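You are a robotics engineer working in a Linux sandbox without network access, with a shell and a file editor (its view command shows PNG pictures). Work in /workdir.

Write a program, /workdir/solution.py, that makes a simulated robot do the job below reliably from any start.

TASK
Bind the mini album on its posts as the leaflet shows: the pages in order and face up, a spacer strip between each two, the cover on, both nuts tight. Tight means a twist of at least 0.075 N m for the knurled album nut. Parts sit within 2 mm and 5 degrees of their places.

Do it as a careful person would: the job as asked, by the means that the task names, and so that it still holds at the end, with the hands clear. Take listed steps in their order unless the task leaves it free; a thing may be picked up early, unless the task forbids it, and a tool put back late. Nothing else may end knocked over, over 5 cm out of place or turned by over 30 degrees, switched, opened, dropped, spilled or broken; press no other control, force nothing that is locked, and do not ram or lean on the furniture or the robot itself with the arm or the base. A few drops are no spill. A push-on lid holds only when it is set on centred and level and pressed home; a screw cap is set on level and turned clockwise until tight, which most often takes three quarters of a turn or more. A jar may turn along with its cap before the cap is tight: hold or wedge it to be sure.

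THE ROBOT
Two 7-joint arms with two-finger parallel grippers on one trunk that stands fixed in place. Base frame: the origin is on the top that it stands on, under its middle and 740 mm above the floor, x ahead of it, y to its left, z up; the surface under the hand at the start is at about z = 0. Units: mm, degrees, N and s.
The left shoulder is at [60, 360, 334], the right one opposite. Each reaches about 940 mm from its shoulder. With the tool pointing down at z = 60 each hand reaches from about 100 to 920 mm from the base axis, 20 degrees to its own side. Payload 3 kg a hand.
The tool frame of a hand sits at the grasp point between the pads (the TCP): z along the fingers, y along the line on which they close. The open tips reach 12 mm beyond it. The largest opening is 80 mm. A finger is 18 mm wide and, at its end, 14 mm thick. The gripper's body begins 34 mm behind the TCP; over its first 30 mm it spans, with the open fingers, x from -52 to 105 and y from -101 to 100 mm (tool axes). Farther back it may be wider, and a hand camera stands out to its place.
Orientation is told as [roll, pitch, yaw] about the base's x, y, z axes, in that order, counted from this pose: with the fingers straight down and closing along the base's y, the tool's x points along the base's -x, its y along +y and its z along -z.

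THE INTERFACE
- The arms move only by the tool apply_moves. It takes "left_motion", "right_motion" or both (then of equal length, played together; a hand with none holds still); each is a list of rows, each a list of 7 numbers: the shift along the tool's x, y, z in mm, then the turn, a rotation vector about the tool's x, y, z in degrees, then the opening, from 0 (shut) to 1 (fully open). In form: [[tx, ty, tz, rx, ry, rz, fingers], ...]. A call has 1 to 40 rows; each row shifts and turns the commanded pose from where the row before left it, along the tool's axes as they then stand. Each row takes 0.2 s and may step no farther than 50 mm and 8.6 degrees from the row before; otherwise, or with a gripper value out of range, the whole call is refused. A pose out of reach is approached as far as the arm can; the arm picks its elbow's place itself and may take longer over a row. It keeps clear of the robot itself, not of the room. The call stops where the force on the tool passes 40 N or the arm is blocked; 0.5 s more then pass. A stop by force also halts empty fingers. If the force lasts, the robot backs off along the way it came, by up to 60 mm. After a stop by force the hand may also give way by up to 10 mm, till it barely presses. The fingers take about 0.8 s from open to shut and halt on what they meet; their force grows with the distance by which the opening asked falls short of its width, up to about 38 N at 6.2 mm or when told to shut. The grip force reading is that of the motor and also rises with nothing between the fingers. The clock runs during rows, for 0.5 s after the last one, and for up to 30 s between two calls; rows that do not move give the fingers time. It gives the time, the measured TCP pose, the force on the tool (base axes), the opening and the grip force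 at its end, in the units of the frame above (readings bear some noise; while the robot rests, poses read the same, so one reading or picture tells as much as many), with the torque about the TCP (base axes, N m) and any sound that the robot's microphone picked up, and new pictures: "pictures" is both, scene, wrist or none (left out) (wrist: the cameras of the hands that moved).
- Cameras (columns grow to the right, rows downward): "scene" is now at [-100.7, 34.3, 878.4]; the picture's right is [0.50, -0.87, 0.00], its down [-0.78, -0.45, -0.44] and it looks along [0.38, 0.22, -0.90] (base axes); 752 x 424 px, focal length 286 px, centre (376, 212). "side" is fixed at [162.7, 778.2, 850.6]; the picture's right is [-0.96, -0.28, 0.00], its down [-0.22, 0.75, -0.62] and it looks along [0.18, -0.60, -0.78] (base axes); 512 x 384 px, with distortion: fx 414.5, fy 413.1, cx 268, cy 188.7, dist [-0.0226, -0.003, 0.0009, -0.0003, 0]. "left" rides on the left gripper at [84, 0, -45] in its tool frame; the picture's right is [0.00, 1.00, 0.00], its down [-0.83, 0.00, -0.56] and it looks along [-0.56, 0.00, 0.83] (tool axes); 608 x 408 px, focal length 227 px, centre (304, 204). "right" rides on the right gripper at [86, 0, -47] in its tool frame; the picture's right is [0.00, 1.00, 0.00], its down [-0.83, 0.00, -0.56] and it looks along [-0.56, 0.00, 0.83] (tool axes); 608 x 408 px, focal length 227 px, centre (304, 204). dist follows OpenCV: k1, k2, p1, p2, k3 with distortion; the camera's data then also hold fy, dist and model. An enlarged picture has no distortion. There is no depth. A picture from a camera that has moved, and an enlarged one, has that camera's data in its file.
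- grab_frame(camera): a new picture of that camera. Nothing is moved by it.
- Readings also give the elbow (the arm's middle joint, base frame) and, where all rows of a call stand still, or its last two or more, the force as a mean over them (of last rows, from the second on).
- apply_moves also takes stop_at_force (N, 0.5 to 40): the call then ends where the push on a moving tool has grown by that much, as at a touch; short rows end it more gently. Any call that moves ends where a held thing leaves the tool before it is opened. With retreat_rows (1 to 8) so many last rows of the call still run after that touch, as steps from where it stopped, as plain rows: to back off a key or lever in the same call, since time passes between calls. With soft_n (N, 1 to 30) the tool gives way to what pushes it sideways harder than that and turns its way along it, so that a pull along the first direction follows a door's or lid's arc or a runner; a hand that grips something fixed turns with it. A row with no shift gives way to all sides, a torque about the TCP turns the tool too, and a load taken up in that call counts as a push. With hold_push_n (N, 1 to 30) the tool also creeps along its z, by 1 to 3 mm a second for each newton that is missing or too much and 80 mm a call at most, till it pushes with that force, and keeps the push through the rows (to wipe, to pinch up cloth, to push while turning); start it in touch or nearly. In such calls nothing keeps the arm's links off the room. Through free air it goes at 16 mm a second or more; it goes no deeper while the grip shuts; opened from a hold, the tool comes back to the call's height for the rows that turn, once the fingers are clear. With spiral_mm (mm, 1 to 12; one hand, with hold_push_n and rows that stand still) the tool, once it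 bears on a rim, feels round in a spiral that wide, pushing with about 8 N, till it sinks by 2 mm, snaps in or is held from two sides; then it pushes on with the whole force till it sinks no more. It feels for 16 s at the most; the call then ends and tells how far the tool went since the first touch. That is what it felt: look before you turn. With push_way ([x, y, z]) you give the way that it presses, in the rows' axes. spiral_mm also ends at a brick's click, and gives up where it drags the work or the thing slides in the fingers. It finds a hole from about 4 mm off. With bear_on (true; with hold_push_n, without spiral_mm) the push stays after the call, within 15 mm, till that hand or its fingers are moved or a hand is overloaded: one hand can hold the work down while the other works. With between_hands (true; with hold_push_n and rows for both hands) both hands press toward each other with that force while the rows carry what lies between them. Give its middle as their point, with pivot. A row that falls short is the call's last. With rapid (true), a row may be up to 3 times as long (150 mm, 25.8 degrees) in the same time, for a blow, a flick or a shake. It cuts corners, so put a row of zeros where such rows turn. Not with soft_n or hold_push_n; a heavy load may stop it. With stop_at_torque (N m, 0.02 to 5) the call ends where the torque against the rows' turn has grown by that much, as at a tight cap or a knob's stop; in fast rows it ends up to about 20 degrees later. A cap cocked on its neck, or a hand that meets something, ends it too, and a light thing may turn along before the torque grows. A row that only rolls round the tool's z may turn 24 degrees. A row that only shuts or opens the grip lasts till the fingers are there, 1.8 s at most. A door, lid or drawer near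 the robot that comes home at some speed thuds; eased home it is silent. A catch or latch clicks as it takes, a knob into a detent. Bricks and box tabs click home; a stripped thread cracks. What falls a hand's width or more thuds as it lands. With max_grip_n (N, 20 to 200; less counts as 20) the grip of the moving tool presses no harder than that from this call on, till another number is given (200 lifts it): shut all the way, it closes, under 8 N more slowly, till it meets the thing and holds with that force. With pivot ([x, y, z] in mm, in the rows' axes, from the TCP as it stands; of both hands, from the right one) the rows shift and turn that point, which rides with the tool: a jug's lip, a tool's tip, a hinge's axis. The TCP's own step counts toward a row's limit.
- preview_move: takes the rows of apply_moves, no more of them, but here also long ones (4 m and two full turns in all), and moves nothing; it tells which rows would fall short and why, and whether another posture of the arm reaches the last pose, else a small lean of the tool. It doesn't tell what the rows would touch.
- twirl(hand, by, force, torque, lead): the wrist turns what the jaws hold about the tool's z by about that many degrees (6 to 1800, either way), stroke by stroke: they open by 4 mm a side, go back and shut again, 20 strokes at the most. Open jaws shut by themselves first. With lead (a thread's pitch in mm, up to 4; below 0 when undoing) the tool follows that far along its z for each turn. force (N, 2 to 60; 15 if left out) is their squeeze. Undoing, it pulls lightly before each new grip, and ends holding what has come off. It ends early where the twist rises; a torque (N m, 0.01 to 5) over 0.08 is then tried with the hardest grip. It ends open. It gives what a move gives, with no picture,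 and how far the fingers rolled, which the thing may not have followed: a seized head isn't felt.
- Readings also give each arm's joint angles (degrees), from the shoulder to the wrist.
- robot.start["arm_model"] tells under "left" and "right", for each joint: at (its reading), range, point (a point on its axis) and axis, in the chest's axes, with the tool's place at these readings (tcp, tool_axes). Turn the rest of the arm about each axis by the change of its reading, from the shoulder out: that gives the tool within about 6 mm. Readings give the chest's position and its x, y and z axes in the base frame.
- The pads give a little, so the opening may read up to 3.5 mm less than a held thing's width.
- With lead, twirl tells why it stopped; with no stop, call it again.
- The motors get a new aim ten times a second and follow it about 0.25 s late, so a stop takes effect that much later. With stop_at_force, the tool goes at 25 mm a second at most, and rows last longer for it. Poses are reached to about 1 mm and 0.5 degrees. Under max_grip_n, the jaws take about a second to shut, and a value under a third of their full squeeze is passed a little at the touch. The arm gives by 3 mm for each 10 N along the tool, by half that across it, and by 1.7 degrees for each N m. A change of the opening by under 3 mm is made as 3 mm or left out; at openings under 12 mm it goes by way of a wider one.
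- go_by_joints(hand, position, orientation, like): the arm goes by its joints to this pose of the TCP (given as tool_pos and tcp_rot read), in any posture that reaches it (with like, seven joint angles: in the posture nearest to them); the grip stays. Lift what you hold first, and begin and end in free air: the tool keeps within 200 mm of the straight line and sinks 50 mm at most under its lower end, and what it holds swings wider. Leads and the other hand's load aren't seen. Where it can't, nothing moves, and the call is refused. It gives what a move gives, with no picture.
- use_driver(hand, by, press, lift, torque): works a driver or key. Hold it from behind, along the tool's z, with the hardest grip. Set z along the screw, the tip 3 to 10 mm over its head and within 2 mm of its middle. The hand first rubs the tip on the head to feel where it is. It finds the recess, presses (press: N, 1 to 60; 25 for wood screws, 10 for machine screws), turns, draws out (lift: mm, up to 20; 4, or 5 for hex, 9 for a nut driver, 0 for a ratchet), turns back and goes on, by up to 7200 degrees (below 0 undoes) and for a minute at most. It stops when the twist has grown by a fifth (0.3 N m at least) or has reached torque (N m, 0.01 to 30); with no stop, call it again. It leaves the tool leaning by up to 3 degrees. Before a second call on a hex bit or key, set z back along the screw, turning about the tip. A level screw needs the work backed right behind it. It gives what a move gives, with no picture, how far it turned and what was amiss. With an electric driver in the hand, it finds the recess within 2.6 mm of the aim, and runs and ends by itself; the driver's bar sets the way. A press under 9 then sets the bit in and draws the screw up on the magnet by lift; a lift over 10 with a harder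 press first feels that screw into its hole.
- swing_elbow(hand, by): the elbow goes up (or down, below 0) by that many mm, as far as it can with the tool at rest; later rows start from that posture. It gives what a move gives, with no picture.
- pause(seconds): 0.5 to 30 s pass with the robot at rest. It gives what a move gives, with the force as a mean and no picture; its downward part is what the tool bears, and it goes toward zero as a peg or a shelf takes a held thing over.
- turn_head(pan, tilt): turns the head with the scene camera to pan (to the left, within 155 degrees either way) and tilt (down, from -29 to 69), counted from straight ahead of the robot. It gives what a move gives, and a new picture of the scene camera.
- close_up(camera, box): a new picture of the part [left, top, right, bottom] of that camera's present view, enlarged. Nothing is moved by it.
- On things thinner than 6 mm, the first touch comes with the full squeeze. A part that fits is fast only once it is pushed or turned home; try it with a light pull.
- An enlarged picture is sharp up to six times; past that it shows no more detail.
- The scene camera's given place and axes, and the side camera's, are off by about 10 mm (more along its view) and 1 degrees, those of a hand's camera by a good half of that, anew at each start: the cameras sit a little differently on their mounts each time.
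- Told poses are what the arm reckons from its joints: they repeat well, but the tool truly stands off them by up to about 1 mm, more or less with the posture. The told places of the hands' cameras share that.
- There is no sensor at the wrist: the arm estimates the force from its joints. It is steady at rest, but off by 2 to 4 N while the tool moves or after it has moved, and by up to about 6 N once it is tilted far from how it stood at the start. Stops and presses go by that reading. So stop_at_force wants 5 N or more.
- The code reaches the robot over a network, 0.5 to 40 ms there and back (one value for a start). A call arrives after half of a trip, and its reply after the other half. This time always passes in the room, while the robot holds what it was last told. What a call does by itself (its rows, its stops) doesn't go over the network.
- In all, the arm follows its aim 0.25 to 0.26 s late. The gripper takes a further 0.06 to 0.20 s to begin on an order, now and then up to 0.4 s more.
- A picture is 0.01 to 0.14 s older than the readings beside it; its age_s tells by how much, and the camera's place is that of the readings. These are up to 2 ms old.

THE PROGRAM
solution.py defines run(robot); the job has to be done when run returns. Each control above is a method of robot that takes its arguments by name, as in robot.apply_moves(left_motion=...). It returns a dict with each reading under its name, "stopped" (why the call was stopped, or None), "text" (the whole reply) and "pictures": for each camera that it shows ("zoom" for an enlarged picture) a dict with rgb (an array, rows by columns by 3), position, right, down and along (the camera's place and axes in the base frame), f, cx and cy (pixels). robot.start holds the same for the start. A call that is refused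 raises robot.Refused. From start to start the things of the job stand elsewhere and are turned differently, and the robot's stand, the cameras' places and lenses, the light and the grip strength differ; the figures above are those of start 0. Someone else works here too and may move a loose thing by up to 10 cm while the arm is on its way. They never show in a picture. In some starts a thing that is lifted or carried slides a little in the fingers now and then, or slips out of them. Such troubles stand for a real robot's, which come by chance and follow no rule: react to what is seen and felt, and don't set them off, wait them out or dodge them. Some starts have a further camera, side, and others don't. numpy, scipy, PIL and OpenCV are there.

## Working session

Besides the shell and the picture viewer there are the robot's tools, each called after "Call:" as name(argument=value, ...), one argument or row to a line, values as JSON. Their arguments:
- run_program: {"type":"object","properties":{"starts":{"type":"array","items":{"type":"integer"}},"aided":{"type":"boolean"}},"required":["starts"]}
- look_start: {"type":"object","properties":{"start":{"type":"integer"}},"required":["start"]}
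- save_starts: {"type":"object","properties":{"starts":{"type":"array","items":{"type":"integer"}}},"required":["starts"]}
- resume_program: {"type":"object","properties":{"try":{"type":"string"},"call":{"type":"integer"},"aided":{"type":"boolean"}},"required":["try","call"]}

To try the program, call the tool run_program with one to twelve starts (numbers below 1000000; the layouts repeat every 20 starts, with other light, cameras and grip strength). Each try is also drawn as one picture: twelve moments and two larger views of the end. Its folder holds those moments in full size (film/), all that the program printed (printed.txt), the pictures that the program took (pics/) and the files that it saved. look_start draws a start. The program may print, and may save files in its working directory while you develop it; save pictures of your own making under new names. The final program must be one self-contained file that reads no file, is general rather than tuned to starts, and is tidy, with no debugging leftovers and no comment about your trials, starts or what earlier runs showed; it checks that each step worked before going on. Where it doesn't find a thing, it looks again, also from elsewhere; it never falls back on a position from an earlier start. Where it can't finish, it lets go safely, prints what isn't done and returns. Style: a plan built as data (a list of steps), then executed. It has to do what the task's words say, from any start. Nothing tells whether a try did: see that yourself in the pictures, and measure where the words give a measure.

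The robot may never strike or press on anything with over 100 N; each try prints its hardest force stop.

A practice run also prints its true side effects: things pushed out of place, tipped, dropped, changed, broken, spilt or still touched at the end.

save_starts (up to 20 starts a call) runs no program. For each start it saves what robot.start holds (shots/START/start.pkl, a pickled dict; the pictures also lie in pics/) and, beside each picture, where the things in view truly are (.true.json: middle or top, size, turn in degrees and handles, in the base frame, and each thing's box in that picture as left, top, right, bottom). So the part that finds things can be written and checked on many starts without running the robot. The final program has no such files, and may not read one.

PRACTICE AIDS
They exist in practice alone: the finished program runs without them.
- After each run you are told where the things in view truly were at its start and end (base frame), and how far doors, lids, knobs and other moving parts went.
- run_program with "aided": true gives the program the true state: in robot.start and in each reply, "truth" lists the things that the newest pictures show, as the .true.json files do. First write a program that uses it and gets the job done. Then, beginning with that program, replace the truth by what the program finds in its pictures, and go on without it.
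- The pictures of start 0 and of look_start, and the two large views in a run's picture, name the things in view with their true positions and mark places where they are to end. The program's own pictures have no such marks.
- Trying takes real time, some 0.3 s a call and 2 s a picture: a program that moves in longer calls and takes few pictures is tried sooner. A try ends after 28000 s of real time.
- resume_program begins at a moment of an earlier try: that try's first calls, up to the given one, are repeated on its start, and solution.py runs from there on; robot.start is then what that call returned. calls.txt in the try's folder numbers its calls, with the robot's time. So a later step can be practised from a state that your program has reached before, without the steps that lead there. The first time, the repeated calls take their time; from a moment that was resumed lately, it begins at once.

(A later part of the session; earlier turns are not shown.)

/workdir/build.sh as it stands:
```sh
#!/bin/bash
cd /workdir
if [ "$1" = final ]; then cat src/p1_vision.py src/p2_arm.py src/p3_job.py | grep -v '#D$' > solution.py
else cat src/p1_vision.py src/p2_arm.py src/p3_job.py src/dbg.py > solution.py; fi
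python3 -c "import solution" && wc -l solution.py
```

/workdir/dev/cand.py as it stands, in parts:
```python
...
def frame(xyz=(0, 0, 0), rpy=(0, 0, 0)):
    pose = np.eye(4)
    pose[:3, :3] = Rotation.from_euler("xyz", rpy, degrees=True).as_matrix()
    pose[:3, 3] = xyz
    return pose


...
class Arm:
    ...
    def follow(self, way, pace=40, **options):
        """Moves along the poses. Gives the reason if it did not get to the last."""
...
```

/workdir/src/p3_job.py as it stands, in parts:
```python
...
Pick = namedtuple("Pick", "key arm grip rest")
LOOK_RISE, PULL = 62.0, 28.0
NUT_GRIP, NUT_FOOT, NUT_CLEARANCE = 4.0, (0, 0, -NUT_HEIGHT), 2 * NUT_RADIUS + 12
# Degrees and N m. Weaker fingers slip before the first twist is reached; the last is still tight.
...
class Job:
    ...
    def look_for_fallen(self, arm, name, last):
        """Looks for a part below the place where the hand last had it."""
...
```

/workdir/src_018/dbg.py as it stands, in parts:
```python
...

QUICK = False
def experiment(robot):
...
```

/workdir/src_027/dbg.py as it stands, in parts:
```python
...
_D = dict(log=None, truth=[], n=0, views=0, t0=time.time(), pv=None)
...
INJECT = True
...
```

```bash
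cd /workdir; sed -n 305,490p src/p3_job.py
```

```text
        poses, bound = [], [self.nut_at(side, self.stack_height) for side in self.nuts_on if name == "nut"]
        for sighting in sorted(found, key=lambda sighting: -sighting.support):
            if self.may_lie(name, sighting.pose) and not any(same_thing(view, sighting.pose, p) for p in bound + poses):
                poses.append(sighting.pose)
        return poses if name in ("spacer", "nut", "cover") else poses[:1]

    def remember(self, view, names, heights=(10,)):
        for name in names:
            found = self.sightings(view, name, heights=heights)
            if found:
                self.known[name] = found
            debug(f"  seen {name}: " + " | ".join(show(pose) for pose in found))  #D

    def sight(self, view, name, expected, heights):
        """The pose of the part of that kind that a picture shows nearest to where it is expected."""
        found = self.sightings(view, name, expected, heights)
        return min(found, key=lambda pose: np.linalg.norm(pose[:3, 3] - expected[:3, 3]), default=None)

    def forget(self, name, pose):
        self.known[name] = [other for other in self.known[name] if not near(other, pose, 25)]

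    def where(self, name):
        """Where a loose part of that kind was last seen. Looks for one if none is known."""
        x, y = self.board.middle
        lookouts = [(self.right, 30, -50, 300), (self.left, 50, 270, 300), (self.right, 30, -260, 300),
                    (self.right, 60, -50, 190), (self.right, 60, -250, 190), (self.left, 70, 130, 190),
                    (self.left, 70, 300, 190), (self.right, -40, -130, 230), (self.left, 0, 400, 260)]
        for arm, ahead, aside, height in lookouts:
            if self.known[name]:
                break
            if self.travel(arm, tool_frame((x + ahead, y + aside, height), (0, 25, 0))):
                self.remember(arm.look(), [name], heights=self.heights(name))
        if not self.known[name]:
            raise Unfinished(f"no loose {name} was found")
        return self.known[name][0]

    # ---- picking up and putting down

    def grips(self, name, pose, direct, view):
        """Named poses of the hand in the part's frame, the most convenient first."""
        if direct and tilt(pose) > 12:
            return []
        (width, _, thickness), pose = size_of(name), as_gripped(name, pose)
        album = self.album_top()
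        if name == "nut":
            options = [(abs(yaw - 90) / 90, yaw, tool_frame((0, 0, NUT_GRIP), (0, 0, yaw - heading(pose))))
                       for yaw in (90, 135, 45, 0, 180, -45, -90, -135)]
            options = [(cost, label, grip) for cost, label, grip in options
                       if not sight_blocked(raised(pose @ grip, 20), placed(pose, (0, 0, -3)), album)]
        else:
            depth, leans = (1.5, (0,)) if direct else (3.0, (0, 15, 30, -10, 42))
            offsets = (0, -9, 9, -43, 43) if name == "spacer" else (0, -15, 15, -28, 28)
            if not direct:
                offsets += (-25, 25, -54, 54) if name == "spacer" and self.over_album(name, pose) else (-50, 50)
            options = [(abs(offset) / 30 + abs(lean) / 12 + abs(wrapped(heading(pose) + yaw - 45)) / 400,
                        (lean, offset, yaw), tool_frame((0, offset, TIP - thickness - depth), (0, lean, yaw)))
                       for lean, offset, yaw in product(leans, offsets, (90, -90))]
        options = [(cost + short, label, grip) for cost, label, grip in options
                   if (short := fingers_meet(pose @ grip, width + 14, album)) < 6]
        if view is not None:
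            grey = board_grey(view, self.board)
            beside = np.linspace(width / 2 + 3, width / 2 + 21, 8)
            prints = grid(np.linspace(-10, 10, 9), np.r_[-beside, beside], TIP - 2)

            def crowding(grip):
                points = placed(pose @ grip, prints)
                return stands_out(*tones(view.colours(points), grey))[view.shows(points)].sum() / prints[..., 0].size
            options = [(cost + 8 * crowding(grip), label, grip) for cost, label, grip in options]
        return [option[1:] for option in sorted(options, key=lambda option: option[0])]

    def free_rests(self, name):
        taken = [pose for poses in self.known.values() for pose in poses]
        room = 50 if name == "nut" else 60
        return [rest for rest in self.rests[name] if not any(near(rest, pose, room) for pose in taken)]

    def choose(self, name, pose, target, verdicts, view):
        """An arm and a grip with which the part gets to its target, or else to a free rest.

        What is found out about each grip is kept in verdicts.
        """
        rests = sorted(self.free_rests(name), key=lambda rest: np.linalg.norm(rest[:2, 3] - (350, 0)))[:2]
        for arm, direct in ((self.right, True), (self.left, False), (self.right, False)):
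            for label, grip in self.grips(name, pose, direct, view):
                key, load = (arm.side, direct, label), Load(name, np.linalg.inv(grip))
                if key not in verdicts:
                    yaws = (0, 180, -20, 160) if name == "spacer" else (0, -25, 25, 180)
                    goals = target(load) if direct else [rest @ frame((0, 0, size_of(name)[2]), (0, 0, yaw)) @ grip
                                                         for rest in rests for yaw in yaws]
                    goal = self.reachable_goal(arm, as_gripped(name, pose) @ grip, load, goals)
                    verdicts[key] = None if goal is None else Pick(key, arm, grip, None if direct else goal @ load.pose)
                if verdicts[key]:
                    debug(f"  choice {key} {arm.reply[arm.side + '_joint angles']}")  #D
                    return verdicts[key]
        return None

    def reachable_goal(self, arm, hand, load, goals):
        """The first of the goals to which the arm can carry what it grips at that pose."""
        above, goals = raised(hand, LOOK_RISE), [goal for goal in goals if arm.might_reach(goal)]
        if not (goals and arm.might_reach(hand) and arm.might_reach(above)):
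            return None
        self.make_room(arm)
        way = self.route(arm, above, after=[hand])
        return next((goal for goal in goals if way and self.route(arm, goal, before=[*way, hand], load=load)), None)

    def fetch(self, name, target):
        """Ends with the part in the right hand, held so that it can go to its target."""
        for _ in range(4):
            pick = self.pick_up(name, target)
            if pick.rest is None:
                return
            self.put_down(pick.arm, pick.rest)
        raise Mishap("no good grip was found")

    def approach(self, name, target):
        """Brings a hand over the part. Gives the grip chosen, the part's pose and the picture of it."""
        pose, verdicts = self.where(name), dict.fromkeys(self.bad_grips)
        pick = self.choose(name, pose, target, verdicts, None)
        for number in range(6):
            if pick is None:
                self.forget(name, pose)
                self.bad_grips.clear()
                if self.over_album(name, pose, margin=55):
                    self.pull_away(name, pose)
                raise Mishap(f"no grip fits the {name} where it lies")
            arm, before, hand = pick.arm, pick, as_gripped(name, pose) @ pick.grip
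            arm.opening = FULL_OPENING
            if not self.travel(arm, raised(hand, LOOK_RISE)):
                self.bad_grips.add(pick.key)
                raise Mishap("the way to it was blocked")
            seen, view = self.look_at(arm, name, pose)
            stayed, pose = near(seen, pose, 20, 15), seen
            if not stayed:
                verdicts = {}
            elif not arm.preview([raised(as_gripped(name, pose) @ pick.grip, rise) for rise in (45, 20, 0)])[0]:
                debug(f"  no way down {arm.reply[arm.side + '_joint angles']}")  #D
                verdicts[pick.key] = None
            elif number:
                return pick, pose, view
            pick = self.choose(name, pose, target, verdicts, view)
            if pick is before and near(arm.pose, raised(hand, LOOK_RISE), 10):
                return pick, pose, view
        raise Mishap(f"no hand got over the {name}")

    def pull_away(self, name, pose):
        """Draws a part a little away from the album, with the shut fingertips pressed on it."""
        x, y, _ = within(self.album, pose[:3, 3])
        at_end = abs(y) - HALF_LENGTH > max(0, abs(x + PAGE.hole_x) - PAGE.half_width)
        bearing = heading(self.album) + (np.copysign(90, y) if at_end else 90 - np.copysign(90, x))
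        away = frame(rpy=(0, 0, bearing))[:3, 0]
        for arm, turn in product((self.right, self.left), (180, 0, 90, -90)):
            hand = tool_frame(pose[:3, 3] + 3 * away + (0, 0, TIP), (0, 0, bearing + turn))
            end = frame(PULL * away) @ hand
            way = [raised(hand, 45), hand, end, raised(end, self.floor + TIP + 3 - end[2, 3]), raised(end, 120)]
            if (turn % 180 and fingers_meet(hand, 0, self.album_top()) > 5) or not arm.might_reach(hand):
                continue
            self.make_room(arm)
            arm.opening = 0
            if not (self.route(arm, way[0], after=way[1:]) and self.travel(arm, way[0])):
                continue
            for _ in range(3):
                if arm.lower(arm.pose[2, 3] - TIP - self.floor + 2, 6) < hand[2, 3] - TIP - self.floor + 12:
                    break
                arm.follow([raised(arm.pose, 3), frame(4 * away) @ raised(arm.pose, 3)])
            debug(f"  pull {name} from {show(pose)} hand {show(arm.pose)} {arm.side}")  #D
            arm.follow([frame(PULL * away) @ arm.pose], 2, hold_push_n=5)
            debug(f"  pulled hand {show(arm.pose)} F {arm.reply[arm.side + '_force']}")  #D
            return self.look_for_fallen(arm, name, frame(PULL * away) @ pose)

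    def look_at(self, arm, name, pose):
        """Finds the part again from close by. Gives its pose and the picture."""
        view = arm.look(placed(pose, extent(name)), margin=12)
        seen = self.sight(view, name, pose, (pose[2, 3] - self.floor,))
        if seen is None:
            view = arm.look()
            seen = self.sight(view, name, pose, self.heights(name))
        self.forget(name, pose)
        if seen is None:
            raise Mishap(f"the {name} is not where it was")
        seen = turned_toward(seen, pose) if name == "spacer" else seen
        debug(f"  look {name} {show(seen)}" + truth_of(name, seen))  #D
        self.forget(name, seen)
        self.known[name].insert(0, seen)
        return seen, view

    def pick_up(self, name, target):
        pick, pose, view = self.approach(name, target)
```

```bash
cd /workdir; sed -n 490,670p src/p3_job.py
```

```text
        pick, pose, view = self.approach(name, target)
        arm, (width, _, thickness) = pick.arm, size_of(name)
        arm.opening = width + 14
        arm.follow([raised(as_gripped(name, pose) @ pick.grip, rise) for rise in (45, 20)], 25)
        close = arm.look(placed(pose, extent(name)))
        if name == "nut":
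            above_board = pose[2, 3] - thickness - self.floor
            start = along_ray(view, pose, -above_board) if abs(above_board) < 4 else pose
            pose, share = fit([close], nut_outline, start, (3, 3, 3, 0.5, 0.5, 0.01), (2, 1, 0.6, 0.4))
        else:
            pose, _ = best_fit([view, close], outlines_of(name), [pose], (3, 3, 4, 3, 3, 3), (3, 2, 1, 0.6))
            share = max(support([close], outline, pose) for outline in outlines_of(name))
        debug(f"  close {name} {show(pose)} s {share:.2f}" + truth_of(name, pose))  #D
        debug_draw("pick_" + name, [view, close], [(outlines_of(name)[0], pose)])  #D
        if share < 0.5:
            arm.rise(LOOK_RISE - 20)
            raise Mishap(f"the {name} has moved")
        pose = as_gripped(name, pose)
        hand = pose @ pick.grip
        arm.settle(raised(hand, 13), 0.5 if name == "nut" else 1.0, 1.0)
        flat = name != "nut" and pose[2, 3] - thickness < self.floor + 2.5
        arm.descend(raised(hand, -1.5 * flat))
        overlap = -within(pose, placed(arm.pose, (0, 0, TIP)))[2]
        if overlap > (5 if name == "nut" else 1.5):
            arm.jaws(0)
        debug(f"  grip overlap {overlap:.1f} width {arm.width} hand {show(arm.pose)}")  #D
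        if abs(arm.width - width + 1) > 3.5:
            arm.jaws(width + 14)
            arm.rise(LOOK_RISE)
            self.bad_grips.add(pick.key)
            raise Mishap(f"the fingers did not get hold of the {name}")
        self.forget(name, pose)
        self.bad_grips.clear()
        arm.load = Load(name, between_pads(name, np.linalg.inv(arm.pose) @ pose))
        self.carry(arm, [raised(arm.pose, 25)], 10)
        return pick

    def carry(self, arm, way, pace=25):
        stopped = arm.follow(way, pace)
        self.check_load(arm)
        if stopped:
            raise Mishap("the move ended early: " + stopped)

    def carry_to(self, arm, goal, via=(), pace=25):
        """Carries the load to the goal, by way of the given poses if the arm can."""
        for first, *after in ([*via, goal], [goal]):
            way = self.route(arm, first, after=after, load=arm.load)
            if way:
                return self.carry(arm, way + after, pace)
        raise Mishap("there is no way with this grip")

    def check_load(self, arm):
        if "left the tool" in (arm.reply["stopped"] or "") or arm.width < size_of(arm.load.name)[0] - 6:
            self.lost(arm)

    def lost(self, arm):
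        name, last = arm.load.name, arm.pose @ arm.load.pose
        debug(f"  LOST {name} at {show(last)} t {arm.reply['time']}")  #D
        arm.load = None
        arm.jaws(FULL_OPENING)
        self.look_for_fallen(arm, name, last)
        raise Slip(f"the {name} slipped out of the fingers")

    def look_for_fallen(self, arm, name, last):
        """Looks for a part below the place where the hand last had it."""
        arm.follow([at_least(arm.pose, self.floor + 90)], 25)
        arm.opening = FULL_OPENING
        for back, rpy in product((0, 50), ((0, 25, 0), (0, 10, 0), (0, 10, 90), (0, 25, -90))):
            spot = tool_frame((*last[:2, 3], self.floor + 170), rpy) @ frame((-40 + back, 0, 0))
            if self.travel(arm, spot):
                view = arm.look()
                pose = self.sight(view, name, last, self.heights(name))
                debug_draw("lost_" + name, [view], [] if pose is None else [(outlines_of(name)[0], pose)])  #D
                debug("  fell to " + ("?" if pose is None else show(pose)) + truth_of(name, last))  #D
                if pose is not None:
                    self.forget(name, pose)
                    self.known[name].insert(0, pose)
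                return

    def measure_load(self, arm, enough=0.7):
        """Finds how the part sits in the fingers."""
        name, expected = arm.load.name, arm.pose @ arm.load.pose
        points = placed(expected, extent(name))
        views = [arm.look(points)]
        if name == "nut":
            views[0].finger_margin = -0.5
        else:
            far = points[np.argsort(within(arm.pose, points)[:, 0])[:4]]
            views.append(arm.look(np.vstack([far, far + 0.35 * (expected[:3, 3] - far.mean(0))])))
        slides = sorted(product((0, -7, 7, -15, 15), (0, -2.5, 2.5), (0, -6, 6, -14, 14)),
                        key=lambda slide: np.abs(slide) @ (1, 2, 1))
        starts = [arm.pose @ frame((x, 0, TIP - 3 + z), (0, pitch, 0)) @ frame((0, 0, 3 - TIP)) @ arm.load.pose
                  for x, z, pitch in slides]
        slack = (5, 5, 3, 8, 8, 5)
        rough = best_fit(views, outlines_of(name), starts, slack, (4, 2, 1, 0.6, 0.4))
        pose, share = max(rough, best_fit(views, outlines_of(name), [rough.pose], slack, (2.5, 1.5, 1, 0.6, 0.4)),
                          key=lambda result: result.support)
        debug(f"  held {name} s {share:.2f} change {step_between(expected, pose).round(2)} at {show(pose)}" + truth_of(name, pose))  #D
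        debug_draw("held_" + name, views, [(outlines_of(name)[0], pose)])  #D
        if share < enough:
            arm.follow([arm.pose])
            self.check_load(arm)
            raise Mishap(f"the {name} can't be made out in the fingers")
        arm.load = Load(name, np.linalg.inv(arm.pose) @ pose)
        return pose

    def put_down(self, arm, place):
        """Lays the load down at that pose, or lower, unless something else lies there."""
        name = arm.load.name
        self.carry_to(arm, raised(place @ np.linalg.inv(arm.load.pose), 25))
        try:
            self.measure_load(arm)
        except Mishap:
            if arm.load is None:
                raise
        goal = raised(place @ np.linalg.inv(arm.load.pose), 12)
        if not (arm.preview([goal, raised(goal, -12)])[0] and self.clear(arm, [arm.pose, goal, raised(goal, -12)])):
            goal = raised(arm.pose, -10)
        self.carry(arm, [goal], 10)
        lowest = placed(arm.pose @ arm.load.pose, extent(name))[:, 2].min()
        arm.lower(lowest - self.floor + 2, 6)
        pose = arm.pose @ arm.load.pose
        if placed(pose, extent(name))[:, 2].min() > self.floor + RISER_HEIGHT + 2.5:
            self.carry(arm, [raised(arm.pose, 20)], 10)
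            raise Mishap("the place to lay it down is taken")
        self.let_go(arm)
        self.known[name].insert(0, levelled(pose))

    def let_go(self, arm):
        name, arm.load = arm.load.name, None
        arm.rise(0.6)
        arm.jaws(size_of(name)[0] + 10)
        arm.follow([raised(arm.pose, 15), at_least(raised(arm.pose, 15), self.floor + 80)], 15)
        arm.opening = FULL_OPENING

    def set_aside(self, arm):
        """Frees a hand that still holds something."""
        if arm.load is None:
            return
        name = arm.load.name
        arm.follow([at_least(arm.pose, self.floor + 76)], 10)
        for rest in sorted(self.free_rests(name), key=lambda rest: np.linalg.norm(rest[:3, 3] - arm.pose[:3, 3])):
            place = turned_toward(rest, arm.pose @ arm.load.pose) @ frame((0, 0, size_of(name)[2]))
            with suppress(Mishap):
                self.put_down(arm, place)
            if arm.load is None:
                return
        arm.lower(arm.pose[2, 3] - self.floor - TIP, 6)
        self.let_go(arm)

    def persist(self, attempt, times=14):
        for _ in range(times):
            try:
                return attempt()
            except Mishap as mishap:
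                print("  Trying again:", mishap)
                for arm in (self.left, self.right):
                    self.set_aside(arm)
        raise Unfinished("it went wrong too often")

    # ---- threading the parts

    @property
    def stack_height(self):
        return sum(size_of(name)[2] for name in self.stack)

    def seat(self, name):
        plate = KINDS[name].plate
        return self.album @ frame((-plate.hole_x, 0, self.stack_height + plate.thickness))

    def album_views(self, album):
        """Two pictures along the posts, from either side of their line."""
        arm, views = self.right, []
        arm.opening = FULL_OPENING
        album = turned_toward(album, np.eye(4))
        points = placed(album, np.vstack([corners((-46, 9), (-HALF_LENGTH, HALF_LENGTH), (self.stack_height,)),
                                          corners((0,), (-HOLE_Y, HOLE_Y), (POST_HEIGHT,))]))
        for x in (-30, 32):
            for y in (0, -20, -40):
                if self.travel(arm, album @ tool_frame((x, y, POST_HEIGHT + 38), (0, 0, 90))):
                    views.append(arm.look(points, margin=8))
```

```bash
cd /workdir; cat src/p2_arm.py; cat src/dbg.py; cat dev/nutgrid.py
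```

```text
def leaflet_order(view, board):
    """The pages' colours in the order of the leaflet's steps, or None if it can't be read.

    Each step draws its new page in full colour, and the pages that are already on paler.
    """
    slope, across = np.arange(340, 20, -1.5), board.middle[1] + np.arange(450, -450, -1.5)
    points = grid(slope, across)
    points[..., 2] = points[..., 0] * np.cos(np.radians(30))
    points[..., 0] = board.high[0] + 20 + points[..., 0] * np.sin(np.radians(30))
    rgb, seen = cv2.GaussianBlur(view.colours(points), (0, 0), 1), view.shows(points)
    brightness, _, strength = tones(rgb, board_grey(view, board))
    paper = seen & (brightness > 1.4) & (strength < 0.25)
    if paper.mean() < 0.05:
        return None
    brightness, hue, strength = tones(rgb, np.median(rgb[paper], 0))
    paper = (seen & (brightness > 0.7) & (strength < 0.12)).astype(np.float32)
    above = np.roll(cv2.blur(paper, (50, 8)), 17, 0)
    beside = np.minimum(*(np.roll(cv2.blur(paper, (8, 24)), shift, 1) for shift in (-27, 27)))
    printed = ramp(above, 0.2, 0.4) * ramp(beside, 0.1, 0.25)
    places = {}
    for name in PAGE_COLOURS:
        ink = seen * np.minimum(strength, 1.2) * ramp(np.abs(wrapped(hue - KINDS[name].hue)), 24, 12)
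        score = cv2.blur(ink.astype(np.float32), (30, 9)) * printed
        row, column = np.unravel_index(score.argmax(), score.shape)
        best = score[row, column]
        score[max(0, row - 25):row + 25, max(0, column - 35):column + 35] = 0
        debug(f"  leaflet {name} {row} {column} {best:.2f} {score.max():.2f}")  #D
        if best < 0.12 or score.max() > 0.85 * best:
            return None
        places[name] = row, column
    top = min(row for row, _ in places.values())
    cells = {name: (round((row - top) / 58), column) for name, (row, column) in places.items()}
    if np.ptp([column for _, column in cells.values()]) > 280 or max(row for row, _ in cells.values()) > 2:
        return None
    return sorted(cells, key=cells.get)


def solve_mount(views, poses):
    """How a hand camera truly sits, from its fits of one page in several views.

    Gives the correction of the camera's told place, the worst remaining miss and
    how uncertain the views leave the camera's place, both in mm.
    """
    marks = corners((-PAGE.half_width, PAGE.half_width), (-HALF_LENGTH + 10, HALF_LENGTH - 10), (0,))
    poses = [turned_toward(pose, poses[0]) for pose in poses]
    seen = [view.project(placed(pose, marks)) for view, pose in zip(views, poses)]
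    scales = [np.linalg.norm(pose[:3, 3] - view.camera[:3, 3]) / view.focal for view, pose in zip(views, poses)]

    def misses(x):
        mount, points = nudged(np.eye(4), x[:6]), placed(nudged(poses[0], x[6:]), marks)
        return np.array([(view.project(points, mount) - pixels) * scale
                         for view, pixels, scale in zip(views, seen, scales)])

    def residuals(x):
        return np.r_[misses(x).ravel() / 0.2, x[:6] / (5, 5, 5, 0.8, 0.8, 0.8)]
    solution = least_squares(residuals, np.zeros(12))
    x, doubt = solution.x, np.sqrt(np.diag(np.linalg.inv(solution.jac.T @ solution.jac))[:3].max())
    debug(f"  mount {x[:6].round(2)} page {show(nudged(poses[0], x[6:]))} miss {np.abs(misses(x)).max((1, 2)).round(2)} doubt {doubt:.2f}")  #D
    return nudged(np.eye(4), x[:6]), np.abs(misses(x)).max(), doubt


def turned_toward(pose, other):
    """The pose or its half turn, whichever points the way the other does."""
    return pose if pose[:3, 1] @ other[:3, 1] >= 0 else pose @ frame(rpy=(0, 0, 180))


# -------------------------------------------------------------------------------- arms

class Mishap(Exception):
    """An attempt went wrong and may be made again."""


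class Slip(Mishap):
    """A part has left the fingers."""


class Unfinished(Exception):
    """A step can't be completed."""


TIP = 12.0
FULL_OPENING = 80.0
SHOULDER, WRIST = np.array([60.0, 360.0, 334.0]), np.array([0.0, 0.0, -207.0])
CAMERA = np.array([86.0, 0.0, -47.0])
HAND = np.vstack([corners((-35, 35), (-101, 101), (-34, -64)), corners((-52, 105), (-50, 50), (-34, -64))])


class Arm:
    def __init__(self, robot, side):
        self.robot, self.side = robot, side
        self.outward = 1 if side == "left" else -1
        self.mount = np.eye(4)
        self.opening = FULL_OPENING
        self.parked = False
        self.load = None
        self.note(robot.start)
        self.first_view = View(robot.start["pictures"][side], self)

    def note(self, reply):
        self.pose = tool_frame(reply[self.side + "_tool_pos"], reply[self.side + "_tcp_rot"])
        self.width = reply[self.side + "_gripper_width"]
        self.reply, self.at_rest = reply, False
        return reply["stopped"]

    @property
    def twisted(self):
        """Whether the upper arm has rolled far from the posture with the elbow straight up."""
        return abs(self.reply[self.side + "_joint angles"][2]) > 55

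    def rows(self, way, pace, turn=8.0):
        rows, start = [], self.pose
        for end in way:
            shift, spin = end[:3, 3] - start[:3, 3], step_between(start, end)[3:]
            count = int(max(1, np.ceil(np.linalg.norm(shift) / pace), np.ceil(np.linalg.norm(spin) / turn)))
            for i in range(count):
                axes = nudged(start, np.r_[0, 0, 0, spin * i / count])[:3, :3]
                rows.append([float(v) for v in (*(shift @ axes / count), *(spin / count), self.opening / FULL_OPENING)])
            start = end
        return rows

    def might_reach(self, pose):
        """A rough test that spares previews: the wrist is neither too near the shoulder nor too far."""
        reach = placed(pose, WRIST) - SHOULDER * (1, self.outward, 1)
        return np.linalg.norm(reach) > 240 and np.linalg.norm(reach[:2]) < 840

    def preview(self, way):
        """Whether the arm can go this way, and if not, whether it can stand at its end at all."""
        try:
            text = self.robot.preview_move(**{self.side + "_motion": self.rows(way, 2000, 180)})["text"]
        except self.robot.Refused:
            return False, True
        debug_preview(self, way, text)  #D
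        return "every row is in reach" in text, "no clear posture" not in text

    def follow(self, way, pace=40, **options):
        """Moves along the poses. Gives the reason if it did not get to the last."""
        rows = self.rows(way, pace)
        self.parked = False
        for first in range(0, len(rows), 40):
            stopped = self.note(self.robot.apply_moves(**{self.side + "_motion": rows[first:first + 40]}, **options))
            if stopped:
                debug(f"    stopped {self.side} {show(self.pose)} w {self.width}: {stopped[:110]}")  #D
                return stopped
        if not near(self.pose, way[-1], 8, 8) and "hold_push_n" not in options: debug(f"    short {self.side} {show(self.pose)} of {show(way[-1])} {self.reply['text'].split('head pan')[-1]!r}")  #D
        return None if near(self.pose, way[-1], 8, 8) else "the arm fell short"

    def go_by_joints(self, goal):
        """Goes to an upright pose, into the posture with the elbow straight up. Tells whether it could."""
        x, y = goal[:2, 3] - SHOULDER[:2] * (1, self.outward)
        bearing, yaw = float(np.degrees(np.arctan2(y, x))), float(heading(goal))
        like = [-self.outward * bearing, 0, 0, 130, 0, 50, self.outward * (yaw - bearing)]
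        try:
            self.note(self.robot.go_by_joints(hand=self.side, position=goal[:3, 3].tolist(),
                                              orientation=[0, 0, yaw], like=like))
        except self.robot.Refused:
            debug(f"    go_by_joints {self.side} refused {sys.exc_info()[1]} from {show(self.pose)} {self.reply[self.side + '_joint angles']}")  #D
            return False
        debug(f"    by joints {self.side} {show(self.pose)} {self.reply[self.side + '_joint angles']} {self.reply['stopped']}")  #D
        self.parked = False
        return near(self.pose, goal, 20)

    def raise_elbow(self):
        with suppress(self.robot.Refused):
            self.note(self.robot.swing_elbow(hand=self.side, by=200))

    def rise(self, by, pace=15, **options):
        return self.follow([raised(self.pose, by)], pace, **options)

    def descend(self, goal, force=7):
        """Goes down to a pose, or till it touches. Gives the height left."""
        self.follow([goal], 3, stop_at_force=force)
        return self.pose[2, 3] - goal[2, 3]

    def lower(self, by, force=7):
        return self.descend(raised(self.pose, -by), force)

    def wiggle(self, radius):
        """Circles about its place while pressing down lightly, to get a hole past a ledge."""
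        turns = np.linspace(0, 4 * np.pi, 17)
        steps = [radius * np.array([np.cos(a), np.sin(a), 0, 0, 0, 0.5 * np.sin(1.5 * a)]) for a in turns]
        self.follow([nudged(self.pose, step) for step in steps] + [self.pose], hold_push_n=5)

    def settle(self, goal, mm=0.35, degrees=0.35):
        """Creeps to a pose against the joints' friction."""
        for _ in range(6):
            step = step_between(self.pose, goal)
            if near(self.pose, goal, mm, degrees):
                break
            self.follow([nudged(self.pose, step * (0.7 if near(self.pose, goal, 1.5, 1.5) else 1))], 15)

    def jaws(self, opening):
        self.opening = opening
        self.follow([self.pose])

    def look(self, points=None, margin=6, most=5):
        """A new picture, enlarged to the points and a margin in mm around them, if given.

        Pictures lag behind the readings, so the arm comes to rest first.
        """
        if not self.at_rest:
            self.note(self.robot.pause(seconds=0.5))
            self.at_rest = True
        if points is None:
            reply = self.robot.grab_frame(camera=self.side)
        else:
            first = self.first_view
            points = (points[:, None] + corners(*[(-margin, margin)] * 3)).reshape(-1, 3)
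            pixels = first.project(placed(first.tool, within(self.pose, points)), self.mount)
            size = np.array(first.rgb.shape[1::-1], float)
            low, high = np.clip(pixels.min(0), 0, size), np.clip(pixels.max(0), 0, size)
            box = size * max(((high - low) / size).max(), 1 / most)
            low = np.clip((low + high - box) / 2, 0, size - box)
            reply = self.robot.close_up(camera=self.side, box=[float(v) for v in (*low, *(low + box))])
        debug_picture(self, reply)  #D
        return View(next(iter(reply["pictures"].values())), self)


def sweep(stations, turn):
    """Poses along straight legs between stations, turning evenly about the vertical."""
    start, end = stations[0], stations[-1]
    lean = step_between(start, frame(rpy=(0, 0, -turn)) @ end)[3:]
    places = np.array([station[:3, 3] for station in stations])
    marks = np.r_[0, np.cumsum(np.linalg.norm(np.diff(places, axis=0), axis=1) + 1)]
    marks /= marks[-1]
    way = []
    for share in np.union1d(marks[1:], np.linspace(0, 1, int(abs(turn) // 60) + 2)[1:]):
        pose = frame(rpy=(0, 0, turn * share)) @ nudged(start, np.r_[0, 0, 0, lean * share])
        pose[:3, 3] = [np.interp(share, marks, axis) for axis in places.T]
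        way.append(pose)
    return way


def at_least(pose, height):
    return raised(pose, max(0, height - pose[2, 3]))


import sys, pickle, time, builtins
np.set_printoptions(precision=2, suppress=True, linewidth=200)
_D = dict(log=None, truth=[], n=0, views=0, t0=time.time(), pv=None)
def debug_start(robot):
    _D['log'] = open('log.txt', 'w', buffering=1); _D['pv'] = open('pv.txt', 'w', buffering=1)
    _D['truth'] = robot.start.get('truth') or []
    if robot.start['time'] > 5:
        pics = dict(robot.start.get('pictures') or {})
        for side in ('left', 'right'):
            if side not in pics: pics[side] = robot.grab_frame(camera=side)['pictures'][side]
        robot.start['pictures'] = pics
    if robot.start['time'] > 5 and not RESUME:
        experiment(robot); return True
def debug(s):
    if _D['log']: _D['log'].write(s + '\n')
    elif _D.get('echo'): builtins.print(s)
def print(*a):
    s = ' '.join(map(str, a)); debug(s + f"   [{time.time() - _D['t0']:.0f}s]")
    if _D['pv']: _D['pv'].write(s + '\n')
    if not s.startswith('Step'): builtins.print(s)
def show(T): return f"[{T[0,3]:.1f} {T[1,3]:.1f} {T[2,3]:.1f}] h{heading(T):.1f} t{tilt(T):.1f}"
def debug_preview(arm, way, text):
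    if _D['pv']: _D['pv'].write(f"{arm.side} {len(way)} {show(way[-1])} {text}\n")
def debug_picture(arm, reply):
    if reply.get('truth') is not None: _D['truth'] = reply['truth']
    p = dict(next(iter(reply['pictures'].values())))
    p['rgb'] = cv2.imencode('.webp', np.ascontiguousarray(p['rgb']), [cv2.IMWRITE_WEBP_QUALITY, 100])[1]
    p.update(pose=arm.pose, width=arm.width, mount=arm.mount, side=arm.side, truth=reply.get('truth'), n=_D['views'])
    with open('views.pkl', 'ab') as f: pickle.dump(p, f)
    debug(f"    view {_D['views']} {arm.side} {show(arm.pose)} f{p['f']:.0f}"); _D['views'] += 1
def truth_of(name, pose):
    c = [t for t in _D['truth'] if name in t['name'] and 'centre' in t]
    if not c: return ''
    t = min(c, key=lambda t: np.linalg.norm(np.array(t['centre']) - pose[:3, 3]))
    return f"  TRUE {t['centre']} y{t['yaw']} t{t['tilt']} z{t.get('foot_top_z')}"
def debug_draw(tag, views, items):
    ims = []
    for view in views:
        im = np.clip(view.rgb, 0, 255).astype(np.uint8)[..., ::-1].copy()
        for outline, pose in items:
            l = np.vstack(visible_edges(view, outline, pose))[:, :3]
            for u in view.project(l): cv2.circle(im, tuple(np.round(u * 16).astype(int)), 10, (0, 255, 0), -1, cv2.LINE_AA, 4)
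        ims.append(cv2.resize(im[::-1, ::-1].copy(), (608, 408)))
    if ims: cv2.imwrite(f"d{_D['n']:03d}_{tag}.jpg", np.hstack(ims), [cv2.IMWRITE_JPEG_QUALITY, 88]); debug(f"    drawn d{_D['n']:03d}")
    _D['n'] += 1

RESUME = None
def debug_checkpoint(job, number):
    keys = ('board', 'album', 'order', 'stack', 'nuts_on', 'known', 'rests')
    if RESUME:
        if number < RESUME[1]: return True
        if number == RESUME[1]:
            d = pickle.loads(__import__('base64').b64decode(RESUME[2]))
            b = Board.__new__(Board); b.__dict__.update(d['board']); d['board'] = b
            for k in keys: setattr(job, k, d[k])
            for a in (job.left, job.right): a.mount, a.parked = d[a.side]
    if job.board is not None:
        d = {k: getattr(job, k) for k in keys}; d['board'] = dict(job.board.__dict__)
        for a in (job.left, job.right): d[a.side] = a.mount, a.parked
        d['time'] = max(job.left.reply['time'], job.right.reply['time'])
        pickle.dump(d, open(f'ck{number + 1:02d}.pkl', 'wb'))
    return False

QUICK = True
def experiment(robot):
    arm = Arm(robot, 'right'); arm.opening = arm.width
    def state(tag):
        r = robot.grab_frame(camera='right')
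        debug(f"{tag} " + str([(t['centre'], t['yaw']) for t in r['truth'] if 'nut' in t['name']]))
    state('start'); home = arm.pose
    for torque in (0.15, 0.2, 0.3, 0.4, 0.55, 0.8):
        r = robot.twirl(hand='right', by=90, force=15, torque=torque, lead=0.8); arm.note(r)
        debug(f"twirl {torque} {r['text'].split('head pan')[-1]!r} {show(arm.pose)} T {r['right_ft_torque']}")
        state('  after'); arm.opening = arm.width; arm.settle(home)

INJECT = True
_carry, _set_nut_on, _fetch = Job.carry, Job.set_nut_on, Job.fetch
def _rng(job):
    if 'rng' not in _D:
        _D['rng'] = np.random.default_rng(int(job.robot.start['pictures']['left']['rgb'][:50].sum())); _D['done'] = set()
    return _D['rng']
def carry(self, arm, way, pace=25):
    rng = _rng(self); key = (len(self.stack), len(self.nuts_on)); name = arm.load.name
    length = sum(np.linalg.norm(b[:3, 3] - a[:3, 3]) for a, b in zip([arm.pose] + way, way))
    if INJECT and key not in _D['done'] and length > 60 and np.abs(within(self.album, way[-1][:3, 3])[:2]).max() < 50:
        _D['done'].add(key)
        if name == 'nut' or rng.random() < (0.25 if len(self.stack) > 2 else 0):
            back = rng.uniform(28, 55) if name == 'nut' else rng.uniform(5, 70) if name == 'spacer' else rng.uniform(22, 45)
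            rows = arm.rows(way, pace); left = back
            while np.linalg.norm(rows[-1][:3]) < left and len(rows) > 1: left -= np.linalg.norm(rows.pop()[:3])
            k = max(0, 1 - left / max(1e-6, np.linalg.norm(rows[-1][:3])))
            rows[-1] = [v * k for v in rows[-1][:6]] + [(size_of(name)[0] + 12) / 80]
            for i in range(0, len(rows), 40): arm.note(self.robot.apply_moves(**{arm.side + '_motion': rows[i:i + 40]}))
            arm.opening = size_of(name)[0] + 12
            print(f'  INJECT drop {name} back {back:.0f} stack {self.stack_height}')
            self.lost(arm)
    return _carry(self, arm, way, pace)
def set_nut_on(self, side):
    rng = _rng(self)
    if INJECT and side == 1 and 'moved' not in _D:
        _D['moved'] = True; old = self.where('nut')
        self.fetch('nut', lambda load: [self.hand_on_nut(side, POST_HEIGHT, yaw) for yaw in (90, 135)])
        spots = [(21, -30), (21, 0), (28, -70), (-18, -76), (30, 40), (-58, 0), (-60, -20), (-5, 88), (-25, 0)]
        x, y = spots[rng.integers(len(spots))]; arm = self.right
        place = frame((*placed(self.album, (x, y, 0))[:2], self.floor + (55 if x == -25 else 32)))
        for yaw in ((0, 180) if abs(y) < 62 else (90, 45, 0)):
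            goal = place @ tool_frame((0, 0, NUT_GRIP + 4), (0, 0, yaw))
            way = self.route(arm, raised(goal, 50), load=arm.load)
            if way and not arm.follow([at_least(p, 96) for p in way], 25):
                arm.descend(goal); break
        print(f'  INJECT move nut {x} {y}', show(arm.pose))
        self.let_go(arm); self.known['nut'] = [old]
    return _set_nut_on(self, side)
Job.carry, Job.set_nut_on = carry, set_nut_on
import sys, pickle, importlib, numpy as np
sys.path[:0] = ['/workdir/dev']
S = importlib.import_module(sys.argv[1])
class Done(Exception): pass
class R:
    Refused = KeyError
    start = pickle.load(open('/workdir/shots/0/start.pkl', 'rb'))
job = S.Job(R())
b = S.Board.__new__(S.Board); b.low, b.high, b.height = np.array([230., -220]), np.array([470., 560]), 6.3; b.middle = (b.low + b.high) / 2
job.board, job.album = b, S.frame((298.5, 170, 11.3))
job.stack = ['blue', 'spacer'] * 4 + ['purple', 'cover']
job.rests = {'nut': [S.frame((380, 130, 6.3)), S.frame((340, -20, 6.3))]}
job.make_room = lambda arm: None
for a in (job.left, job.right):
    a.preview = lambda way: (True, True); a.pose = S.tool_frame((410, -110 * a.outward, 280), (0, 0, -45 * a.outward))
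def travel(arm, goal): raise Done
job.travel = travel
def verdict(pose, side):
    if job.choose('nut', pose, lambda load: [job.hand_on_nut(side, S.POST_HEIGHT, yaw) for yaw in (90, 135)], {}, None): return '.'
    if not job.over_album('nut', pose, margin=55): return 'F'
    try: job.pull_away('nut', pose)
    except Done: return 'p'
    return 'X'
for on, side in (([], -1), ([-1], 1)):
    job.nuts_on = on
    print('nuts on', on, ' y from -130 to 130')
    for x in list(range(-60, 19, 12)) + list(range(19, 75, 4)) + [80, 100, 130, 150, 156, 160, 164]:
        row = ''
        for y in range(-130, 131, 5):
            inside = -55 < x < 18 and abs(y) < 72
            row += '#' if inside else verdict(S.frame((298.5 + x, 170 + y, 18.3)), side)
        print(f'{x:4d} {row}')
```

```bash
cd /workdir; time python3 dev/nutgrid.py cand; sed -n 1,90p src/p1_vision.py
```

```text
nuts on []  y from -130 to 130
 -60 .....................................................
 -48 ............#############################............
 -36 ............#############################............
 -24 ............#############################............
 -12 ............#############################............
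   0 ............#############################............
  12 ............#############################............
  19 ...............ppppppppppppppppppppppp...............
  23 .....................................................
  27 .....................................................
  31 .....................................................
  35 .....................................................
  39 .....................................................
  43 .....................................................
  47 .....................................................
  51 .....................................................
  55 .....................................................
  59 .....................................................
  63 .....................................................
  67 .....................................................
  71 .....................................................
  80 .....................................................
 100 .....................................................
 130 .....................................................
 150 .....................................................
 156 .....................................................
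 160 .....................................................
 164 FFFFFFFFFFFFFFFFFFFFFFFFFFFFFFFFFFFFFFFFFFFFFFFFFFFFF
nuts on [-1]  y from -130 to 130
 -60 .............pppppppppppppppp........................
 -48 ...........p#############################............
 -36 ........pppp#############################............
 -24 ......pppppp#############################............
 -12 ......pppppp#############################............
   0 ......pppppp#############################............
  12 ......pppppp#############################............
  19 ......ppppppXXXXXXXXXXXXXXXXXXpppppppp...............
  23 ......pppppXXXXXXXXXXXXXXXXXXXpppppppp...............
  27 .......pppXXXXXXXXXXXXXXXXXXXppppppppp...............
  31 .......ppppppppppppppppppppppppppppppp...............
  35 ........ppppppppppppppppppppppppppppp................
  39 .........ppppppppppppppppppppppppppp.................
  43 ..........ppppppppppppppppppppppppp..................
  47 ...........ppppppppppppppppppp.......................
  51 ...........pppppppppppppppp..p.......................
  55 ............ppppppppppppp............................
  59 .............ppppppppppp.............................
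  63 .....................................................
  67 .....................................................
  71 .....................................................
  80 .....................................................
 100 .....................................................
 130 .....................................................
 150 .....................................................
 156 .....................................................
 160 .....................................................
 164 FFFFFFFFFFFFFFFFFFFFFFFFFFFFFFFFFFFFFFFFFFFFFFFFFFFFF
"""Bind the mini album: pages in the leaflet's order, spacers between, cover on, nuts tight.

The right hand threads every part; the left hand brings over what lies beyond the right
one's reach. Everything is located with the hand cameras, by fitting the parts' edges.
Poses are 4 x 4 matrices in the base frame; units are mm, degrees and N.
"""
from collections import namedtuple
from contextlib import suppress
from itertools import product

import cv2
import numpy as np
from scipy.ndimage import gaussian_filter1d
from scipy.optimize import least_squares
from scipy.spatial.transform import Rotation

# ----------------------------------------------------------------------------- the kit

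# A flat part's frame lies in the middle of its top face, x toward its holes, y along it.
Plate = namedtuple("Plate", "half_width thickness hole_x")
PAGE = Plate(27.0, 3.0, 18.5)
COVER = Plate(27.0, 4.0, 18.5)
SPACER = Plate(8.5, 4.0, 0.0)
HALF_LENGTH, BACK_THICKNESS = 62.5, 5.0
HOLE_Y, HOLE_RADIUS = 40.0, 2.9
POST_HEIGHT, POST_RADIUS = 43.0, 2.5
TRINKET_HEIGHT, TRINKET_RADIUS, TRINKET_X = 4.0, 14.0, -24.0
RISER_HEIGHT = 8.0
NUT_HEIGHT, NUT_RADIUS, NUT_FACE_RADIUS, NUT_BORE_RADIUS = 12.0, 9.5, 8.7, 2.85
COLLAR_HEIGHT, COLLAR_RADIUS = 3.6, 7.5
THREAD_PITCH = 0.8

# Hue and range of colour strength, both against the grey of the craft board.
Kind = namedtuple("Kind", "plate hue strength")
KINDS = {
    "blue": Kind(PAGE, 198, (0.12, 1.2)),
    "pink": Kind(PAGE, 349, (0.22, 1.2)),
    "green": Kind(PAGE, 100, (0.15, 1.2)),
    "yellow": Kind(PAGE, 55, (0.40, 1.6)),
    "purple": Kind(PAGE, 272, (0.12, 1.2)),
    "cover": Kind(COVER, 35, (0.0, 0.30)),
    "spacer": Kind(SPACER, 35, (0.30, 1.2)),
    "nut": Kind(None, 42, (0.45, 2.5)),
}
PAGE_COLOURS = [name for name, kind in KINDS.items() if kind.plate is PAGE]

# ---------------------------------------------------------------------------- geometry

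POINTING_DOWN = np.diag([-1.0, 1.0, -1.0, 1.0])


def frame(xyz=(0, 0, 0), rpy=(0, 0, 0)):
    pose = np.eye(4)
    pose[:3, :3] = Rotation.from_euler("xyz", rpy, degrees=True).as_matrix()
    pose[:3, 3] = xyz
    return pose


def tool_frame(xyz, rpy):
    return frame(xyz, rpy) @ POINTING_DOWN


def nudged(pose, step):
    """The pose after a shift and a rotation vector in its own axes."""
    change = frame(step[:3])
    change[:3, :3] = Rotation.from_rotvec(step[3:], degrees=True).as_matrix()
    return pose @ change


def step_between(start, end):
    change = np.linalg.inv(start) @ end
    return np.r_[change[:3, 3], Rotation.from_matrix(change[:3, :3]).as_rotvec(degrees=True)]


def near(first, second, mm, degrees=180):
    step = step_between(first, second)
    return np.linalg.norm(step[:3]) <= mm and np.linalg.norm(step[3:]) <= degrees


def raised(pose, by):
    return frame((0, 0, by)) @ pose


def placed(pose, points):
    return np.asarray(points, float) @ pose[:3, :3].T + pose[:3, 3]


def within(pose, points):
    return (np.asarray(points, float) - pose[:3, 3]) @ pose[:3, :3]

real	3m12.975s
user	3m13.002s
sys	0m0.100s
```

```bash
cd /workdir; python3 - <<'E'
p='src/p3_job.py'; s=open(p).read()
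s=s.replace('LOOK_RISE, PULL = 62.0, 28.0\n','LOOK_RISE, PLATE_PULL, NUT_PULL = 62.0, 28.0, 44.0\n')
s=s.replace('''        away = frame(rpy=(0, 0, bearing))[:3, 0]
''','''        away = frame(rpy=(0, 0, bearing))[:3, 0]
        pull = frame(away * (NUT_PULL if name == "nut" and x > 0 else PLATE_PULL))
''')
s=s.replace('end = frame(PULL * away) @ hand','end = pull @ hand')
s=s.replace('arm.follow([frame(PULL * away) @ arm.pose], 2, hold_push_n=5)','arm.follow([pull @ arm.pose], 2, hold_push_n=5)')
s=s.replace('self.look_for_fallen(arm, name, frame(PULL * away) @ pose)','self.look_for_fallen(arm, name, pull @ pose)')
open(p,'w').write(s)
E
grep -n "PULL" src/p3_job.py; ./build.sh final; cp solution.py dev/cand.py; cp dev/final_027.py solution.py
sed -i 's/for on, side in ((\[\], -1), (\[-1\], 1)):/for on, side in (([-1], 1),):/' dev/nutgrid.py
time python3 dev/nutgrid.py cand
```

```text
7:LOOK_RISE, PLATE_PULL, NUT_PULL = 62.0, 28.0, 44.0
454:        pull = frame(away * (NUT_PULL if name == "nut" and x > 0 else PLATE_PULL))
1704 solution.py
nuts on [-1]  y from -130 to 130
 -60 .............pppppppppppppppp........................
 -48 ...........p#############################............
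 -36 ........pppp#############################............
 -24 ......pppppp#############################............
 -12 ......pppppp#############################............
   0 ......pppppp#############################............
  12 ......pppppp#############################............
  19 ......pppppppppppppppppppppppppppppppp...............
  23 ......pppppppppppppppppppppppppppppppp...............
  27 .......ppppppppppppppppppppppppppppppp...............
  31 .......ppppppppppppppppppppppppppppppp...............
  35 ........ppppppppppppppppppppppppppppp................
  39 .........ppppppppppppppppppppppppppp.................
  43 ..........ppppppppppppppppppppppppp..................
  47 ...........ppppppppppppppppppp.......................
  51 ...........pppppppppppppppp..p.......................
  55 ............ppppppppppppp............................
  59 .............ppppppppppp.............................
  63 .....................................................
  67 .....................................................
  71 .....................................................
  80 .....................................................
 100 .....................................................
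 130 .....................................................
 150 .....................................................
 156 .....................................................
 160 .....................................................
 164 FFFFFFFFFFFFFFFFFFFFFFFFFFFFFFFFFFFFFFFFFFFFFFFFFFFFF
real	1m47.522s
user	1m47.644s
sys	0m0.052s
```

```bash
cd /workdir; cp src/dbg.py dev/dbg_before_046.py; python3 - <<'E'
p='src/dbg.py'; s=open(p).read()
s=s.replace('QUICK = True','QUICK = False')
s=s.replace("if INJECT and key not in _D['done'] and length > 60","if DROPS and key not in _D['done'] and length > 60")
s=s.replace('INJECT = True','INJECT, DROPS = True, False')
s=s.replace("spots = [(21, -30), (21, 0), (28, -70), (-18, -76), (30, 40), (-58, 0), (-60, -20), (-5, 88), (-25, 0)]","spots = [(22, -30), (22, 0), (28, -68), (40, 0), (32, -40), (46, -45), (25, -12), (34, 20)]")
open(p,'w').write(s)
E
./build.sh
```

```text
1861 solution.py
```

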